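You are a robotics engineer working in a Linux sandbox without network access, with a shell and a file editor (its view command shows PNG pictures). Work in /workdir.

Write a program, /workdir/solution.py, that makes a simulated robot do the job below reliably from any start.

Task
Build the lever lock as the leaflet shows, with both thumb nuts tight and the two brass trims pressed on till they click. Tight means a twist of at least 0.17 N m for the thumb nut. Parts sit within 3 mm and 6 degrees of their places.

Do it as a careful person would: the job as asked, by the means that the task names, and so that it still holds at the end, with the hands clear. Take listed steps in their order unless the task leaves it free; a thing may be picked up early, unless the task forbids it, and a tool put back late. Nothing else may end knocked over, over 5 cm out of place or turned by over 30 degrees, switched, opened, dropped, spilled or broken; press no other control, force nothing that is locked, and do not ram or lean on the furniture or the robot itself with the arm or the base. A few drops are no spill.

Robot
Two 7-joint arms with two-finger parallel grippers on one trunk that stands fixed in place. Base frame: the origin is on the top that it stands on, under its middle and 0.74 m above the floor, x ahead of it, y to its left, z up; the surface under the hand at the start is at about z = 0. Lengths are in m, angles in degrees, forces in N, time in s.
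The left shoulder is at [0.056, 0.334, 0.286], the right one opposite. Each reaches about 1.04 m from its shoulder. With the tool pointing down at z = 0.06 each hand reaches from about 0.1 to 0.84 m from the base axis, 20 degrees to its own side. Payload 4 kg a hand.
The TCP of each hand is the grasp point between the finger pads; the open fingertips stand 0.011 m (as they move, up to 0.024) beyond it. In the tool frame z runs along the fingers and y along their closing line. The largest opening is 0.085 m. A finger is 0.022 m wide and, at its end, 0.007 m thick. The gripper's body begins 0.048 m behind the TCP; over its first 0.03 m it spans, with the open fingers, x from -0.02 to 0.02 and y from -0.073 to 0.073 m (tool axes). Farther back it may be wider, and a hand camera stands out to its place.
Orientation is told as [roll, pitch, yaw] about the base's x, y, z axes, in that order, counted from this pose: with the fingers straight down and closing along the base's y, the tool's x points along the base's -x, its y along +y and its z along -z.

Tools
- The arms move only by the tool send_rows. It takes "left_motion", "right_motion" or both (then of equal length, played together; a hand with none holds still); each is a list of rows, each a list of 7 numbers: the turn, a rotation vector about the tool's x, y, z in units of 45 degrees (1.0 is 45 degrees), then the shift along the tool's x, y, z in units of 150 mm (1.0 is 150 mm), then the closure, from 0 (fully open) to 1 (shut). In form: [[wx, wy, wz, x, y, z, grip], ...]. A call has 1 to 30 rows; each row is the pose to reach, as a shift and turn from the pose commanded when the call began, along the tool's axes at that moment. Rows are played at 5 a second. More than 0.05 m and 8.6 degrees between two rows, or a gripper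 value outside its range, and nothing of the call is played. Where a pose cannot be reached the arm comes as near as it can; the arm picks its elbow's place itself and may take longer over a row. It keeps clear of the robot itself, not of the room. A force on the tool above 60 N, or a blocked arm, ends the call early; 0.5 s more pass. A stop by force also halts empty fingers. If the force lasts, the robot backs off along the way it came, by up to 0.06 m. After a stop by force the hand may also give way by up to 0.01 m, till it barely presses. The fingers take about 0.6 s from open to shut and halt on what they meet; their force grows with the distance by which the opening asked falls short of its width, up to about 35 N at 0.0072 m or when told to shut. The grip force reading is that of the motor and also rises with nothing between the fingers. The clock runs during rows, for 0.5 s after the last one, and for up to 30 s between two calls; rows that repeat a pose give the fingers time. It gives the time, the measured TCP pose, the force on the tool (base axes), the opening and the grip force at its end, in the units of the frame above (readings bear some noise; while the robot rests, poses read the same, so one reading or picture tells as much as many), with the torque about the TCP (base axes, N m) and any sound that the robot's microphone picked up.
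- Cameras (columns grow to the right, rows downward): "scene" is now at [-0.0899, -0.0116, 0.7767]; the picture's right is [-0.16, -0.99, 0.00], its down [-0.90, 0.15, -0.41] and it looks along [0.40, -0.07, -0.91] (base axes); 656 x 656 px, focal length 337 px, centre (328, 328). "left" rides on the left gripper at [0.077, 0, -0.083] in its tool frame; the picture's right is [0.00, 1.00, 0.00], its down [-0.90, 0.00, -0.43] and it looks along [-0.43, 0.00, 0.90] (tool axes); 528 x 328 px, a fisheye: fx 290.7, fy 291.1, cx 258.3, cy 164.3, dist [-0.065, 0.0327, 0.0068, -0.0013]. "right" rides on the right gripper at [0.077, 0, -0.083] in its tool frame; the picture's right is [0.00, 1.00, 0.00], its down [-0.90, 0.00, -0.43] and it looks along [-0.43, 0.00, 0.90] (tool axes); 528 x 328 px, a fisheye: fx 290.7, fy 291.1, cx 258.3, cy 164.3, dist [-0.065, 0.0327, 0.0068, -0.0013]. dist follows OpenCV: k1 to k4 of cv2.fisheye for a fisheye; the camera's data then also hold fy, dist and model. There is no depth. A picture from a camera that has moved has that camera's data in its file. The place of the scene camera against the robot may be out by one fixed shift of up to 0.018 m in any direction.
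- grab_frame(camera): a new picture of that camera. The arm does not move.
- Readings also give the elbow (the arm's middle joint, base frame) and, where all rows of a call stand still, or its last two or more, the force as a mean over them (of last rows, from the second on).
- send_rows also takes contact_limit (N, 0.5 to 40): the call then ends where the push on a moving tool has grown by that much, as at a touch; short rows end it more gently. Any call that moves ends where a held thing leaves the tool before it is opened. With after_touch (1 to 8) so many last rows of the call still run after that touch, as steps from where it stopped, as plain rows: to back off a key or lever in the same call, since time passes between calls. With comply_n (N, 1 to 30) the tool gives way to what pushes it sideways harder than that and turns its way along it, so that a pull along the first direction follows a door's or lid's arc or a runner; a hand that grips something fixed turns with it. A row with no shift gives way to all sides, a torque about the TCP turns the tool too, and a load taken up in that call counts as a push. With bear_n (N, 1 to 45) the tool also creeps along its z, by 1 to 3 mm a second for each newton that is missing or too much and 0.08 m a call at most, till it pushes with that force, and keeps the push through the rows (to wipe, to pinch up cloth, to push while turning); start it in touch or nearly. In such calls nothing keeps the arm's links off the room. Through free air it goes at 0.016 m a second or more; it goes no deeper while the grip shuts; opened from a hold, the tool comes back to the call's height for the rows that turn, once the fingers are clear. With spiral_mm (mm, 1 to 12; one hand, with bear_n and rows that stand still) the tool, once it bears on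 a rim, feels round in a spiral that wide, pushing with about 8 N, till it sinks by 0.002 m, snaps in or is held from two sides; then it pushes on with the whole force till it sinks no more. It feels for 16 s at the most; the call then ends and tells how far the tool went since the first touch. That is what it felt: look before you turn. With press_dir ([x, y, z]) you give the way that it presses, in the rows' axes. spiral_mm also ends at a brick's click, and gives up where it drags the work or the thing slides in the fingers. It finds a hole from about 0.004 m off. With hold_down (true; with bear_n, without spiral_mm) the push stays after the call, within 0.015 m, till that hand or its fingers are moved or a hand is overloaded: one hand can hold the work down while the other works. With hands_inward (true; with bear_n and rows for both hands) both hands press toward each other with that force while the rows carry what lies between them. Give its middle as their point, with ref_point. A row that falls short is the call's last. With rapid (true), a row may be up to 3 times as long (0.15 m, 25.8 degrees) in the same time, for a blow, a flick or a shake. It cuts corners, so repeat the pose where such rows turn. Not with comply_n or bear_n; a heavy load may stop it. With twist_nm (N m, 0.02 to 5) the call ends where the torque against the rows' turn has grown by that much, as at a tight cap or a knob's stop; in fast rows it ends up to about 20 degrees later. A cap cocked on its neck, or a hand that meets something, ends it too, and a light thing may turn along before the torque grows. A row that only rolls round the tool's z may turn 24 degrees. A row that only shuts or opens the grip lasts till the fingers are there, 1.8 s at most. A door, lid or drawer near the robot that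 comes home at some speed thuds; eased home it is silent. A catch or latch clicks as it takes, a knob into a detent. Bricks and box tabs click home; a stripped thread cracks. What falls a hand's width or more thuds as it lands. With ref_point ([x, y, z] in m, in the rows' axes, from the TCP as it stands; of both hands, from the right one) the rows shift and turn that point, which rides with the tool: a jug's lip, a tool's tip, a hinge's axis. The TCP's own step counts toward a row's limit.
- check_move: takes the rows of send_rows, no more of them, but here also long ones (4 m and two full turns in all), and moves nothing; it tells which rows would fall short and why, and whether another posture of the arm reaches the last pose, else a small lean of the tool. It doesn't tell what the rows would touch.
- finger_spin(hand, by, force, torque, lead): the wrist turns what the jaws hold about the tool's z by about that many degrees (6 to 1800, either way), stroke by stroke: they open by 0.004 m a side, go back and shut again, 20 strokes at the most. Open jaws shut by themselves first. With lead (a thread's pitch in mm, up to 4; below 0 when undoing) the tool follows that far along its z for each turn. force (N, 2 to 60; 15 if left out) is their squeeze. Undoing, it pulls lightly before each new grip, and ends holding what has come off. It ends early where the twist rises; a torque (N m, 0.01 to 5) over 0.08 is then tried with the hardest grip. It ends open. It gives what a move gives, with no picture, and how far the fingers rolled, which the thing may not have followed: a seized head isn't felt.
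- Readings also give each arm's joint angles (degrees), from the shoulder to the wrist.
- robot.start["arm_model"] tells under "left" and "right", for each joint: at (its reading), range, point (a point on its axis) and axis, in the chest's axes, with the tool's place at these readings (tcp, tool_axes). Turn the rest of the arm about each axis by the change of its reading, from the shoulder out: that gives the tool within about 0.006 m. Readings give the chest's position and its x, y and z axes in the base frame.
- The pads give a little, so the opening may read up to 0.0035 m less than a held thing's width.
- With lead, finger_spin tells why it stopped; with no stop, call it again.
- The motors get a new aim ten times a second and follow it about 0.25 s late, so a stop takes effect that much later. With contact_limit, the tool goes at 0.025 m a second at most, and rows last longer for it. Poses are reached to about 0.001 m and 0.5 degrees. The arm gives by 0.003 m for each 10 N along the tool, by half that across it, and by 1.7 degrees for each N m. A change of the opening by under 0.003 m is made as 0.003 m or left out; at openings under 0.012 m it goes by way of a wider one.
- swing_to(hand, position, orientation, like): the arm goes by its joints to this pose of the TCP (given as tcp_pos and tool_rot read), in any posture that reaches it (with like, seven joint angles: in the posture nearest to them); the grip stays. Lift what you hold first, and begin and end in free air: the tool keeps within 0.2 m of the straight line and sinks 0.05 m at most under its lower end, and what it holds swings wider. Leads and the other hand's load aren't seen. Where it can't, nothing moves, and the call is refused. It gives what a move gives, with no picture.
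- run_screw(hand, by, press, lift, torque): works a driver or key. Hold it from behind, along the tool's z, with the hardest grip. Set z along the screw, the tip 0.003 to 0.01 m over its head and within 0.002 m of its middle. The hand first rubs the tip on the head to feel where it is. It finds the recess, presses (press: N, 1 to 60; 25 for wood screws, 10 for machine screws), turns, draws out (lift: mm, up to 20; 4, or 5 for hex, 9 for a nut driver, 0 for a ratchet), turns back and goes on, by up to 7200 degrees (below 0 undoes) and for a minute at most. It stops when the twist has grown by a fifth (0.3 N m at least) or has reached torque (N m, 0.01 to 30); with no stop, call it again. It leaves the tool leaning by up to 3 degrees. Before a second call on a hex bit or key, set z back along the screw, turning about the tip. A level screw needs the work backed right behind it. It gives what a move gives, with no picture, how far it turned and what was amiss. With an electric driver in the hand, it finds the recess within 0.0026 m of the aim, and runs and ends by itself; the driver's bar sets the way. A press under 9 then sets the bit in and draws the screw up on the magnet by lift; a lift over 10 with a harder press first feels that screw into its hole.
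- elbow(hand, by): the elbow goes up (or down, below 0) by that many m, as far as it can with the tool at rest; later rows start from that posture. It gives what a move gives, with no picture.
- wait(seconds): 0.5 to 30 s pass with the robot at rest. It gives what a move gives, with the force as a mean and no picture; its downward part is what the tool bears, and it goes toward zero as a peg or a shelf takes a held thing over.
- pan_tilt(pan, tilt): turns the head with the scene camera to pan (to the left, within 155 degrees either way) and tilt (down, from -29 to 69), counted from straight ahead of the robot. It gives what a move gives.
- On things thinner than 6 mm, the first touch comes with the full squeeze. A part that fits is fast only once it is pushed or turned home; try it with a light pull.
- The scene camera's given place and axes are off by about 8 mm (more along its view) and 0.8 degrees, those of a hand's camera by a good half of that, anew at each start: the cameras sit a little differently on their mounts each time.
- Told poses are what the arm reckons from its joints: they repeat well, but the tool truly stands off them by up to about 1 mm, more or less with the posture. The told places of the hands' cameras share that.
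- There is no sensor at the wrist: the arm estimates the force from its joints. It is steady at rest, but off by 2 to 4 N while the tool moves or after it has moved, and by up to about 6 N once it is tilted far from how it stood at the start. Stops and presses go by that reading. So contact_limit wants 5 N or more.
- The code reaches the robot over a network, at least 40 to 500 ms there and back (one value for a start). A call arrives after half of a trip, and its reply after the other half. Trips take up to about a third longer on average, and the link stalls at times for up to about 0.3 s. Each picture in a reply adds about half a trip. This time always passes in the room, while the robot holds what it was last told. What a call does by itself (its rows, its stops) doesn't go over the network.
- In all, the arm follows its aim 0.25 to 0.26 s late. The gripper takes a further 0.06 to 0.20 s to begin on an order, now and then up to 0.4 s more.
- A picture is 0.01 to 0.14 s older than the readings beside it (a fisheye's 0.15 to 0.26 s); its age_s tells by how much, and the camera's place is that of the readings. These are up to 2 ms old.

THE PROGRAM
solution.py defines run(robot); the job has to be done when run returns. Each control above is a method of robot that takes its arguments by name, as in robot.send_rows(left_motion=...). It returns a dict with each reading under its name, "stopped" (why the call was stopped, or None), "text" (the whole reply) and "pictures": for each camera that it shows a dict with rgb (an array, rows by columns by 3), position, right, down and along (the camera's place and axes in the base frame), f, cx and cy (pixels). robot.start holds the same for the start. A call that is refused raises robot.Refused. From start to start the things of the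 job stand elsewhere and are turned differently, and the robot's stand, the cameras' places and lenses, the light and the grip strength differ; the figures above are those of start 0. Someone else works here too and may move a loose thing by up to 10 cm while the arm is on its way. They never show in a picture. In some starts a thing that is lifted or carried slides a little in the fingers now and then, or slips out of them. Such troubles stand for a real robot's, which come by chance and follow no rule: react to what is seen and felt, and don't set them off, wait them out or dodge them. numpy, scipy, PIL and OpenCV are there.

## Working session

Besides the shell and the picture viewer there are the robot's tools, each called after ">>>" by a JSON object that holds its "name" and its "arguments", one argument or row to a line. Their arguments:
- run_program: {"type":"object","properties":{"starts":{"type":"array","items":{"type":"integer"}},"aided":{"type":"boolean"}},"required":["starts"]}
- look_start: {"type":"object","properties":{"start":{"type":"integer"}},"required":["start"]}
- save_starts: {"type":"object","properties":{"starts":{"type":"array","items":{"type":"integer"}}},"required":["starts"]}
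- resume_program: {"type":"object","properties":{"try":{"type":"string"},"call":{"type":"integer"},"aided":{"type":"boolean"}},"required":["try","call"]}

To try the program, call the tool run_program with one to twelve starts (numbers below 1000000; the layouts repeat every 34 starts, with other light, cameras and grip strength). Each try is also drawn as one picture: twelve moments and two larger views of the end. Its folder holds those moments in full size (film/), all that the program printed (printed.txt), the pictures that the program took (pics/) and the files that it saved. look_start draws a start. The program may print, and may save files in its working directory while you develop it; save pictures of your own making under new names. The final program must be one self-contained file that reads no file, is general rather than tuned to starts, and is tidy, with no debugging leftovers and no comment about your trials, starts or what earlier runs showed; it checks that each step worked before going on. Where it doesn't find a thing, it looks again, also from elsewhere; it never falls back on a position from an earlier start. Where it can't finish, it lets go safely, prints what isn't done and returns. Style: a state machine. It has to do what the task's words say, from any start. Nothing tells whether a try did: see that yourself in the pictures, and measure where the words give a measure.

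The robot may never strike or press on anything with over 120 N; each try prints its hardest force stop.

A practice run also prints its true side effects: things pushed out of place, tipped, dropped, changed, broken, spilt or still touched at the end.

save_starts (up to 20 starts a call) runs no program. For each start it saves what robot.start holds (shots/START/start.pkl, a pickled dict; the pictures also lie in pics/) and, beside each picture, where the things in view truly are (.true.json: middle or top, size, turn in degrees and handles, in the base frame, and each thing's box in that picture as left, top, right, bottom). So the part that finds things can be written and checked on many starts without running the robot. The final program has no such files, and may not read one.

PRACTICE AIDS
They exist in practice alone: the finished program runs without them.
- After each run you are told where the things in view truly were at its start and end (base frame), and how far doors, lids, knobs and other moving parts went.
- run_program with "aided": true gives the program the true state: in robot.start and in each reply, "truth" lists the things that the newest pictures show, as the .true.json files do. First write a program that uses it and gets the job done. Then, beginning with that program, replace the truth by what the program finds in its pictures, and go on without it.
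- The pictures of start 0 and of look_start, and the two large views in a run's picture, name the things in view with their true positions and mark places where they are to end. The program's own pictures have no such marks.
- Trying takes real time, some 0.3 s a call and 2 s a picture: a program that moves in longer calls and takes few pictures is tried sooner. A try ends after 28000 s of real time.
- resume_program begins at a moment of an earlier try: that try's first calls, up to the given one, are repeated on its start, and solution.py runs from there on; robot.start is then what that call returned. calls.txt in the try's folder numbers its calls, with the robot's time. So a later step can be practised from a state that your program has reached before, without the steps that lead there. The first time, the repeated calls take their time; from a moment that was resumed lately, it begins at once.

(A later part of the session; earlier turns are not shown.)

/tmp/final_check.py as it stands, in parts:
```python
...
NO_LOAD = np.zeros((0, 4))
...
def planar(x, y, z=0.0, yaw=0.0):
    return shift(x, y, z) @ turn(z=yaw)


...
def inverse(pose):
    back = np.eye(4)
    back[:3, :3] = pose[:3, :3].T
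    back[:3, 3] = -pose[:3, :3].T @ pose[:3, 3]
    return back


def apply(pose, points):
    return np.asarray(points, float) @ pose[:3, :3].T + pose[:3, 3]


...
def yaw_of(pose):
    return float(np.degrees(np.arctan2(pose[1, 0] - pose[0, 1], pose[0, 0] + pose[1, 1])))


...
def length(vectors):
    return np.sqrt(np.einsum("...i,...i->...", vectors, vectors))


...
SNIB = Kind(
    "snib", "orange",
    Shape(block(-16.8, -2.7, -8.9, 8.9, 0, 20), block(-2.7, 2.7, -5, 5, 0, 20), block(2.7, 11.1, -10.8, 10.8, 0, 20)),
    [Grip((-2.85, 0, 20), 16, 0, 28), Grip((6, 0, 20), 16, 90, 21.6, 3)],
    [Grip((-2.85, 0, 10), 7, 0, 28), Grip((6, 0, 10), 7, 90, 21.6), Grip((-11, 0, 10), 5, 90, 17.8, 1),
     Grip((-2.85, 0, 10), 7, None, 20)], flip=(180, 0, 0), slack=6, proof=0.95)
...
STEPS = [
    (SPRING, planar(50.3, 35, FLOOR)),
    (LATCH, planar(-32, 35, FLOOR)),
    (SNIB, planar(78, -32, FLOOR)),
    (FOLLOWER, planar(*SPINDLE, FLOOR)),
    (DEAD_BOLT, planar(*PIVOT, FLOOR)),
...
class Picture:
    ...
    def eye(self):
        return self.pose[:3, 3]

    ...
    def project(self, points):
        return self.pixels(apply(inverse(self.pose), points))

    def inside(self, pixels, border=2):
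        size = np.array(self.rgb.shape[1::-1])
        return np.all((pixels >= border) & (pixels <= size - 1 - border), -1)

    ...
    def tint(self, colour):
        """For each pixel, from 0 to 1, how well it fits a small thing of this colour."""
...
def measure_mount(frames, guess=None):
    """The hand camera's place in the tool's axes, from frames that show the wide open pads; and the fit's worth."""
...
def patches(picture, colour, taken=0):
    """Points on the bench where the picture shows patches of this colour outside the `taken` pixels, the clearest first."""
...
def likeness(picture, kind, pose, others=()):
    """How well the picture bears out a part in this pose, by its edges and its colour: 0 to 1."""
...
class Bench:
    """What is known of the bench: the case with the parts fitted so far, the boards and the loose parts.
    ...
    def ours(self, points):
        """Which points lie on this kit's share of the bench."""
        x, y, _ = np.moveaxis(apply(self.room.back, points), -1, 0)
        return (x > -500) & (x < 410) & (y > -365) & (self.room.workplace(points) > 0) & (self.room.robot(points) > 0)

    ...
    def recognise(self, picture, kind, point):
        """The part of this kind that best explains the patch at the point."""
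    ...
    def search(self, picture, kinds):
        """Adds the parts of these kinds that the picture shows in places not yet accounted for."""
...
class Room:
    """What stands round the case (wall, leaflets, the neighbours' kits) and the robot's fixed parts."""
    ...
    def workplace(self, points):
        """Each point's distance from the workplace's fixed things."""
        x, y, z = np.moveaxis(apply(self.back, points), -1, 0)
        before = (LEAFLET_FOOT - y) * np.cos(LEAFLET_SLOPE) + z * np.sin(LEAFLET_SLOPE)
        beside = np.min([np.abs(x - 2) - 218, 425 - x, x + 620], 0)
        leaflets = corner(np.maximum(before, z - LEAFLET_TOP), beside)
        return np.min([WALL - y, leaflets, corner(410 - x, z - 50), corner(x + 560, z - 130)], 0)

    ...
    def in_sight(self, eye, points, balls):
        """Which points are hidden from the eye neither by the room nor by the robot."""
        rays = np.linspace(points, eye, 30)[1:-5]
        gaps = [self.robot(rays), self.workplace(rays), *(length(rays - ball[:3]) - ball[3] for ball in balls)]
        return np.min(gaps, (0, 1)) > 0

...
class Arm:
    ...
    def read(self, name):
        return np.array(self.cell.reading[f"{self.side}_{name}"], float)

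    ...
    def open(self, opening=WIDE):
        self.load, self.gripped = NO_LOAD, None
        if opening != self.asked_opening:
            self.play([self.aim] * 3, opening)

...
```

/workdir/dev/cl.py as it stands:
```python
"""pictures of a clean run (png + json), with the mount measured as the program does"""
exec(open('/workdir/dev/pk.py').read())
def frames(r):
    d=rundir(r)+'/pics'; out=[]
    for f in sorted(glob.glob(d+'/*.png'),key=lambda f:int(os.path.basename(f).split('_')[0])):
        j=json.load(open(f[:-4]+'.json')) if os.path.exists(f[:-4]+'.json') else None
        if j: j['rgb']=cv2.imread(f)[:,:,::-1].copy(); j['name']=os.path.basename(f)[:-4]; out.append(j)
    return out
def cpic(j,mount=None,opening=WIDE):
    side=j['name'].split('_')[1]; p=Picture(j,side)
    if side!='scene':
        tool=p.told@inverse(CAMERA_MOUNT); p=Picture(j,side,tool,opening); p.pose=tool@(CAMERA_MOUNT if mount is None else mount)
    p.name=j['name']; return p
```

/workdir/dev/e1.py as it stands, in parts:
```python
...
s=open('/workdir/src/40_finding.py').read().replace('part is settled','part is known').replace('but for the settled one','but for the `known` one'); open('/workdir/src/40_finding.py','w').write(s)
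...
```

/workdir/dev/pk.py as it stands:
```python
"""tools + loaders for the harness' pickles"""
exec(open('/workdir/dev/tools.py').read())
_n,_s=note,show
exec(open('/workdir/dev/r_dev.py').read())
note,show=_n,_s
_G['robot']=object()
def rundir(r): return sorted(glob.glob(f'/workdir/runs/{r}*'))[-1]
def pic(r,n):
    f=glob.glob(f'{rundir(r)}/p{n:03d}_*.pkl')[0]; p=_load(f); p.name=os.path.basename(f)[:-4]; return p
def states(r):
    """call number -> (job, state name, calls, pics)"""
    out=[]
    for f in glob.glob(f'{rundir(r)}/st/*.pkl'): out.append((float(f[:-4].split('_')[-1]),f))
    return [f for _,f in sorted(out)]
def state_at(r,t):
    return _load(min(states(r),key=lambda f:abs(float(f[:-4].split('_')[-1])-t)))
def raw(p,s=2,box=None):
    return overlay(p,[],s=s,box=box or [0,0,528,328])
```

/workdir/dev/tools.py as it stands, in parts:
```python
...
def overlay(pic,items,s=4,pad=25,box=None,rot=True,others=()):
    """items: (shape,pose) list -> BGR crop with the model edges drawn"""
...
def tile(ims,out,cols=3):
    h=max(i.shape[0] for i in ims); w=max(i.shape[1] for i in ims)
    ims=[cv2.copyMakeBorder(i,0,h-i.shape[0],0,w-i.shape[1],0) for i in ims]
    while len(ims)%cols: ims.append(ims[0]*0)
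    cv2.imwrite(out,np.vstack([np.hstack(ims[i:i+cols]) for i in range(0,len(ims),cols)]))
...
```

View /workdir/v/a.png

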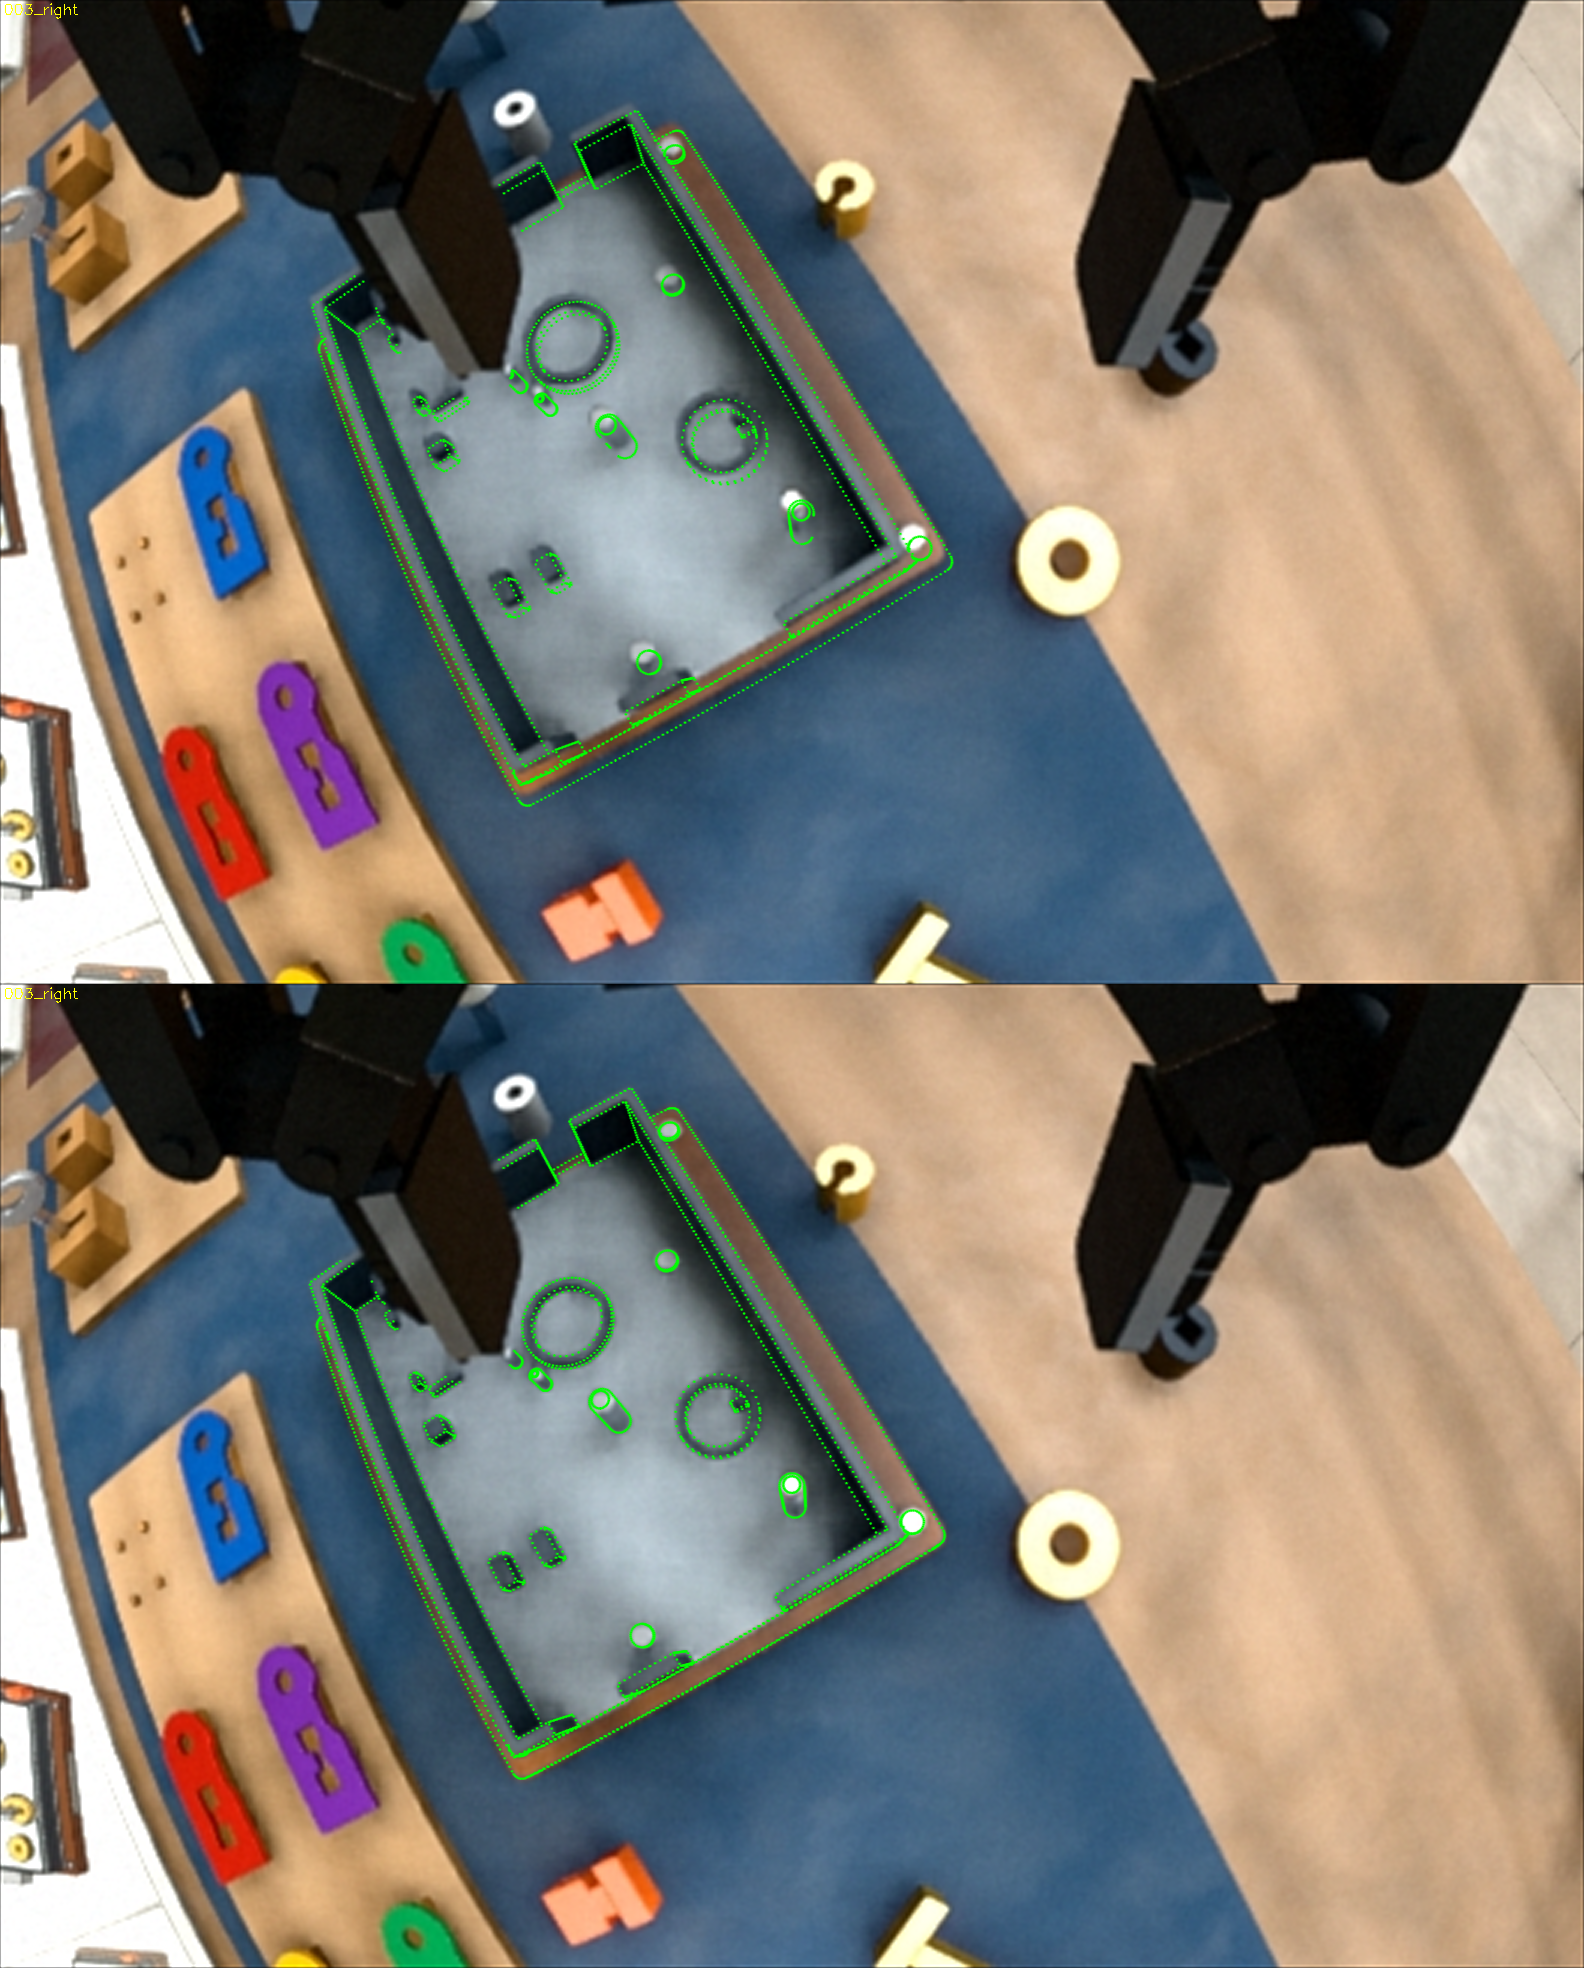

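```bash
cd /workdir; sed -n 75,299p src/50_limb.py | cut -c1-170 | grep -n "" | sed -n 1,110p | cut -d: -f2-; cat > /tmp/t622.py <<'E'
exec(open('/workdir/dev/cl.py').read())
F=frames('040_start622')
S=np.array([171,355,10.]); S0=np.array([145,266,10.])
ims=[]
for j in F:
    p=cpic(j); uv=p.project(S); u0=p.project(S0)
    ins=p.inside(uv) and apply(inverse(p.pose),S)[2]>0
    if ins:
        print(j['name'],p.eye.round(),uv.round(),round(length(p.eye-S)),end='; ')
        if int(j['name'][:3])>70 or len(ims)<2:
            im=overlay(p,[],s=1.5,box=[int(uv[0])-60,int(uv[1])-60,int(uv[0])+60,int(uv[1])+60],rot=False); cv2.circle(im,(90,90),22,(0,255,0),1); ims.append(im)
tile(ims,'/workdir/v/a.png',8)
E
python /tmp/t622.py; grep -c . runs/040_start622/calls.txt
```

```text
    def sketch(self, tool, swivel=0.0):
        """Rough joint angles for the pose, with the elbow swung aside by `swivel` from straight up."""
        bend = self.bend(tool)
        way = unit(tool[:3, 3] - self.hand * tool[:3, 2] - self.shoulder)
        up = turn(*way * swivel)[:3, :3] @ unit(UP - way * way[2])
        rise = np.arctan2(self.fore * np.sin(np.radians(bend)), self.upper + self.fore * np.cos(np.radians(bend)))
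        z, y = np.cos(rise) * way + np.sin(rise) * up, np.cross(up, way)
        upper = np.c_[np.cross(y, z), y, z]
        shoulder = min(zyz(upper), zyz(upper, flipped=True), key=lambda angles: abs(angles[2]))
        wrist = zyz((upper @ turn(y=bend)[:3, :3]).T @ (tool @ turn(z=180))[:3, :3])
        return np.r_[shoulder, bend, wrist] * self.signs

    def solve(self, joints, tool):
        """The joint angles next to the given ones that reach the pose."""
        for _ in range(3):
            points, axes, now = self.frames(joints)
            slopes = np.r_[np.radians(np.cross(axes, now[:3, 3] - points)).T, 5 * axes.T]
            error = np.r_[tool[:3, 3] - now[:3, 3], 5 * rotation_vector(tool @ inverse(now))]
            joints = joints + slopes.T @ np.linalg.solve(slopes @ slopes.T + 0.01 * np.eye(6), error)
        return joints

    def easy(self, joints, care=1.0):
        """Whether the posture keeps away from the joints' ends and from a straight elbow or wrist, by this much care."""
        within = np.all(np.abs(joints) <= self.limit - 1 - care * np.array([9, 4, 9, 1.5, 9, 4, 11]))
        return bool(within and joints[3] >= 10 + 12 * care and joints[5] >= 10 + 4 * care)

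    def within(self, joints):
        return self.easy(joints, 0)


# Balls (x, y, z, radius) round the hand, in the tool's axes; the last five stand for the wide open fingers.
HAND_BALLS = np.array([(0, 0, -260, 48), (0, 0, -210, 45), (0, 0, -160, 43), (0, 0, -115, 42),
                       (58, 22, -155, 30), (58, -22, -155, 30), (80, 0, -100, 22), (-42, 0, -102, 26),
                       (0, 50, -75, 26), (0, -50, -75, 26), (0, 48, -15, 30), (0, -48, -15, 30), (0, 0, 0, 26)])
TRAVEL_HEIGHT, CARRY_HEIGHT = 110, 30
LEAFLET_FOOT, LEAFLET_SLOPE, LEAFLET_TOP, WALL = 234, np.radians(30), 262, 440


def hand_balls(tool, load=NO_LOAD):
    balls = np.r_[HAND_BALLS, load]
    return np.c_[apply(tool, balls[:, :3]), balls[:, 3]]


def arm_balls(limb, joints, load=NO_LOAD):
    """Balls round the upper arm (the first seven), the forearm (the next five), the hand and its load."""
    points, _, tool = limb.frames(joints)
    return np.r_[np.c_[np.linspace(points[1], points[3], 7), np.full(7, 58)],
                 np.c_[np.linspace(points[3], points[5], 6)[1:], np.full(5, 54)], hand_balls(tool, load)]


def ball_gap(first, second):
    return float((cdist(first[:, :3], second[:, :3]) - first[:, 3:] - second[:, 3]).min())


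def raised(tool, load=NO_LOAD, height=TRAVEL_HEIGHT + 4):
    """The pose straight above this one from which hand and load pass over all that lies on the bench."""
    balls = hand_balls(tool, load)
    return shift(z=max(0.0, height - (balls[:, 2] - balls[:, 3]).min())) @ tool


def corner(*gaps):
    """The distance from a corner, given the distances from its faces."""
    return length(np.maximum(np.stack(gaps, -1), 0)) + np.minimum(np.max(gaps, 0), 0)


class Room:
    """What stands round the case (wall, leaflets, the neighbours' kits) and the robot's fixed parts."""

    def __init__(self, case, limbs):
        self.back = inverse(case)
        self.posts = [((0, 0), 24, 900), ((0, 0), 49, 45), ((0, 0), 36, 100), *((limb.shoulder[:2], 50, 335) for limb in limbs)]

    def workplace(self, points):
        """Each point's distance from the workplace's fixed things."""
        x, y, z = np.moveaxis(apply(self.back, points), -1, 0)
        before = (LEAFLET_FOOT - y) * np.cos(LEAFLET_SLOPE) + z * np.sin(LEAFLET_SLOPE)
        beside = np.min([np.abs(x - 2) - 218, 425 - x, x + 620], 0)
        leaflets = corner(np.maximum(before, z - LEAFLET_TOP), beside)
        return np.min([WALL - y, leaflets, corner(410 - x, z - 50), corner(x + 560, z - 130)], 0)

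    def robot(self, points):
        """Each point's distance from the arms' feet and from the trunk with its plate and leaning mast."""
        x, y, z = np.moveaxis(points, -1, 0)
        plate = corner(np.abs(x + 19) - 92, np.abs(y) - 27, np.abs(z - 100) - 7)
        mast = corner(np.hypot(x + 0.28 * (z - 106), y) - 22, 100 - z)
        return np.min([plate, mast, *(corner(length(points[..., :2] - place) - radius, z - top)
                                      for place, radius, top in self.posts)], 0)

    def clearance(self, points):
        """The least distance of these points from the room and the robot's fixed parts as they rise."""
        points = points + np.array([0, 50, 100])[:, None, None] * UP
        return min(self.workplace(points).min(), self.robot(points).min() - 3)

    def aloft(self, tool, load):
        """The pose, this one or straight above it, from which the hand can swing off clear of the workplace."""
        for pose in (shift(z=z) @ tool for z in range(0, 201, 20)):
            balls = hand_balls(pose, load)
            if (self.workplace(balls[:, :3]) - balls[:, 3]).min() > 12:
                return pose
        return tool

    def in_sight(self, eye, points, balls):
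        """Which points are hidden from the eye neither by the room nor by the robot."""
        rays = np.linspace(points, eye, 30)[1:-5]
        gaps = [self.robot(rays), self.workplace(rays), *(length(rays - ball[:3]) - ball[3] for ball in balls)]
        return np.min(gaps, (0, 1)) > 0

    def gap(self, balls):
        """An arm's least distance from the room, the robot's fixed parts and itself."""
000_scene [-82.  10. 783.] [235. 361.] 883; 006_left [309.  -6. 340.] [500. 164.] 508; 012_left [ 93.  -6. 340.] [489. 174.] 495; 113_left [222. 201.  98.] [120. 146.] 185; 118_left [201. 121. 258.] [179. 193.] 342; 121_left [213. 184. 258.] [211. 158.] 304; 123_left [212. 136. 229.] [296. 213.] 313; 125_left [378.  64. 198.] [415. 260.] 403; 128_left [475. 121. 199.] [224. 305.] 428; 132_left [481. 111. 199.] [221. 308.] 437; 135_left [481. 224. 198.] [ 40. 210.] 385; 138_left [525. 232. 198.] [ 46. 232.] 419; 146_left [378. 186. 230.] [106. 311.] 346; 150_left [499. 242. 198.] [ 51. 225.] 395; 158_left [369. 220. 290.] [ 57. 106.] 368; 182_right [219. -96. 340.] [497. 234.] 561; 188_left [232. 220. 340.] [208.   4.] 362; 203_right [-41. 151. 340.] [456. 178.] 442; 205_right [157.  98. 309.] [467.  31.] 394; 221_left [376. 180. 230.] [102. 309.] 348; 225_left [497. 236. 199.] [ 48. 223.] 395; 230_left [317. 118. 260.] [ 60. 246.] 374; 239_right [ 97.   2. 340.] [487.  50.] 489; 241_right [  3. 167. 340.] [440. 157.] 415; 243_left [398. 163. 230.] [ 95. 320.] 370; 250_left [454.  72. 198.] [ 58. 251.] 442; 269_left [165.  71. 271.] [ 56. 235.] 385; 271_left [ 29. 109. 238.] [ 48. 149.] 364; 285_left [  65. -193.  238.] [ 68. 274.] 603; 288_left [198. 300. 270.] [229.  53.] 267; 293_left [-120.  222.  238.] [118. 225.] 393; 304_left [-139.  117.  238.] [419. 245.] 453; 308_left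 [642. -38. 238.] [490. 257.] 655; 318_left [223. -19. 300.] [518.  92.] 476; 322_left [611. 144. 300.] [516. 254.] 568; 325_left [ -3. 166. 300.] [406. 257.] 387; 333_right [314. -39. 268.] [345. 268.] 492; 341_left [180. 159. 268.] [265. 172.] 324; 307
```

View /workdir/v/a.png

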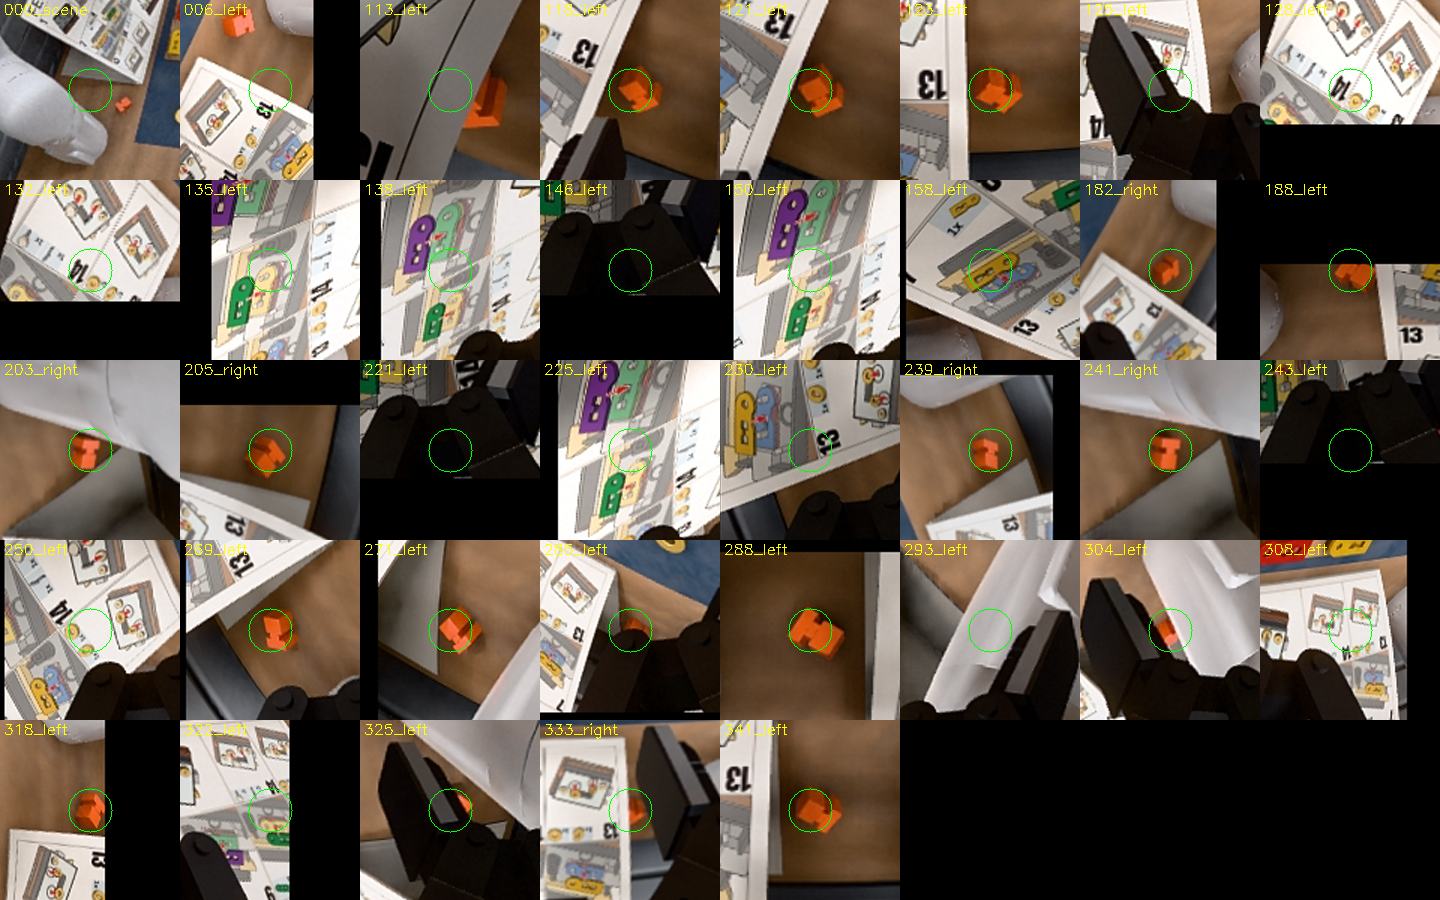

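```bash
cd /workdir && cat > /tmp/t622.py <<'E'
exec(open('/workdir/dev/cl.py').read())
F={j['name']:j for j in frames('040_start622')}
M={}
for side in ('left','right'):
    fr=[];m=None
    for n in [k for k in F if k.endswith(side)][:4]:
        mm,w=measure_mount([*fr,F[n]],m)
        if w>0.62: m=mm; fr.append(F[n])
    M[side]=m
class L:
    def __init__(s,y): s.shoulder=np.array([56,y,286.])
case=planar(410,-7); room=Room(case,[L(334),L(-334)])
S=np.array([171,355,10.])
true=planar(171,355,0,147)@SNIB.rests[0]
ims=[]
for n in ('118_left','121_left','123_left','205_right','269_left','271_left','288_left','341_left'):
    p=cpic(F[n],M[n.split('_')[1]]); b=Bench(case,room); b.fitted=list(STEPS[:2])
    pts=patches(p,'orange'); d=length((pts-S)[:,:2]); uv=p.project(S).astype(int)
    hsv=cv2.cvtColor(p._smooth,cv2.COLOR_RGB2HSV)[uv[1],uv[0]]
    print(n,len(pts),d.round()[:8],'hsv',hsv,'tint',p.tint('orange')[uv[1],uv[0]],'ours',b.ours(S),'work',room.workplace(S),'sight',room.in_sight(p.eye,S[None],NO_LOAD),'like',likeness(p,SNIB,true))
    r=b.recognise(p,SNIB,S); print('   rec',r.worth,r.middle,yaw_of(r.pose))
    b.search(p,[SNIB]); print('   found',[(q.worth,q.middle) for q in b.loose])
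    im=overlay(p,[(SNIB.shape,r.pose)],s=3,box=[uv[0]-40,uv[1]-40,uv[0]+40,uv[1]+40],rot=False); ims.append(im)
    t=p.tint('orange')[max(uv[1]-40,0):uv[1]+40,max(uv[0]-40,0):uv[0]+40]; ims.append(cv2.resize(np.dstack([t*255]*3).astype(np.uint8),None,fx=3,fy=3))
tile(ims,'/workdir/v/a.png',6)
E
python /tmp/t622.py; sed -n 88,135p runs/040_start622/calls.txt | tr '\n' ';'; ls runs/040_start622/pics | grep png | tr '\n' ' '
```

```text
118_left 2 [  7. 304.] hsv [ 21.58   0.95 212.22] tint 0.58365476 ours True work 23.0 sight [ True] like 0.5989899039268494
   rec 0.6243568658828735 [170.58 355.63  10.  ] 148.350712619626
   found [(np.float64(0.6286572217941284), array([170.54, 355.52,  10.  ]))]
121_left 2 [  9. 237.] hsv [ 21.62   0.97 189.09] tint 0.57597655 ours True work 23.0 sight [ True] like 0.5560975074768066
   rec 0.5641771881811081 [170.18 355.08  10.  ] 148.27367573500229
   found [(np.float64(0.5630060492023345), array([170.38, 355.17,  10.  ]))]
123_left 6 [302. 278. 282.   8. 243. 278.] hsv [ 21.46   0.95 198.92] tint 0.60826415 ours True work 23.0 sight [ True] like 0.6194908022880554
   rec 0.6045529092511823 [170.83 355.68  10.  ] 147.30995654731674
   found [(np.float64(0.6055365570129887), array([170.84, 355.48,  10.  ]))]
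205_right 8 [305. 291. 272.   8. 386. 407. 429. 240.] hsv [ 21.6    0.93 188.55] tint 0.5794312 ours True work 23.0 sight [ True] like 0.5647575855255127
   rec 0.5984712243080139 [170.71 355.37  10.  ] 146.87579345483292
   found [(np.float64(0.5987250804901123), array([170.77, 355.43,  10.  ]))]
269_left 4 [271.   9. 278. 241.] hsv [ 18.96   0.86 224.41] tint 1.0 ours True work 23.0 sight [ True] like 0.5014533593736846
   rec 0.51170343900549 [170.14 355.18  10.  ] 149.87090043828985
   found [(np.float64(0.3581232976296852), array([390.91, 186.65,  10.  ]))]
271_left 3 [513.   5. 544.] hsv [ 19.43   0.9  193.12] tint 1.0 ours True work 23.0 sight [ True] like 0.7978342175483704
   rec 0.8058106303215027 [170.72 354.39  10.  ] 148.89293366146967
   found [(np.float64(0.8061354160308838), array([170.75, 354.38,  10.  ]))]
288_left 3 [304. 282.   9.] hsv [ 20.76   0.94 208.79] tint 0.7482697 ours True work 23.0 sight [ True] like 0.5337958335876465
   rec 0.5782018899917603 [170.05 353.62  10.  ] 147.68867352573056
   found [(np.float64(0.578805685043335), array([169.94, 353.55,  10.  ]))]
341_left 4 [301. 277. 281.   9.] hsv [ 21.13   0.94 189.55] tint 0.6737213 ours True work 23.0 sight [ True] like 0.6131489276885986
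   rec 0.6276847124099731 [170.26 354.76  10.  ] 147.59622548493513
   found [(np.float64(0.6297736167907715), array([170.31, 354.86,  10.  ]))]
88 277.5 s send_rows;89 278.0 s grab_frame;90 311.4 s swing_to;91 311.9 s grab_frame;92 316.5 s swing_to;93 317.1 s grab_frame;94 322.1 s swing_to;95 322.7 s grab_frame;96 323.8 s send_rows;97 326.9 s swing_to;98 327.5 s grab_frame;99 335.2 s send_rows;100 336.3 s swing_to;101 336.8 s grab_frame;102 337.9 s send_rows;103 341.1 s swing_to;104 341.6 s grab_frame;105 349.9 s send_rows;106 351.1 s swing_to;107 351.7 s grab_frame;108 352.8 s send_rows;109 354.2 s swing_to;110 357.0 s swing_to;111 357.5 s grab_frame;112 363.4 s send_rows;113 364.6 s swing_to;114 365.2 s grab_frame;115 366.3 s send_rows;116 369.0 s swing_to;117 370.4 s swing_to;118 370.9 s grab_frame;119 381.8 s send_rows;120 386.5 s swing_to;121 387.9 s send_rows;122 388.4 s grab_frame;123 391.6 s send_rows;124 393.5 s swing_to;125 394.1 s grab_frame;126 397.6 s swing_to;127 398.2 s grab_frame;128 399.3 s send_rows;129 401.2 s swing_to;130 403.2 s swing_to;131 403.7 s grab_frame;132 411.7 s send_rows;133 414.4 s swing_to;134 414.9 s grab_frame;135 417.1 s swing_to;000_left.png 000_right.png 000_scene.png 003_left.png 006_left.png 009_left.png 012_left.png 016_right.png 039_right.png 050_right.png 058_left.png 079_left.png 090_left.png 113_left.png 118_left.png 121_left.png 123_left.png 125_left.png 128_left.png 132_left.png 135_left.png 138_left.png 143_left.png 146_left.png 150_left.png 155_left.png 158_left.png 160_left.png 165_left.png 168_left.png 170_left.png 172_left.png 175_left.png 179_left.png 182_right.png 185_right.png 188_left.png 190_right.png 192_left.png 197_left.png 199_right.png 203_right.png 205_right.png 207_right.png 212_right.png 217_left.png 221_left.png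 225_left.png 228_left.png 230_left.png 233_left.png 235_right.png 237_left.png 239_right.png 241_right.png 243_left.png 250_left.png 254_left.png 257_left.png 260_left.png 262_left.png 264_left.png 266_right.png 269_left.png 271_left.png 275_left.png 277_right.png 279_left.png 281_right.png 285_left.png 288_left.png 290_left.png 293_left.png 298_left.png 304_left.png 308_left.png 310_left.png 314_left.png 318_left.png 320_right.png 322_left.png 325_left.png 329_right.png 331_right.png 333_right.png 337_left.png 339_right.png 341_left.png 343_left.png 348_left.png 350_left.png 354_left.png 
```

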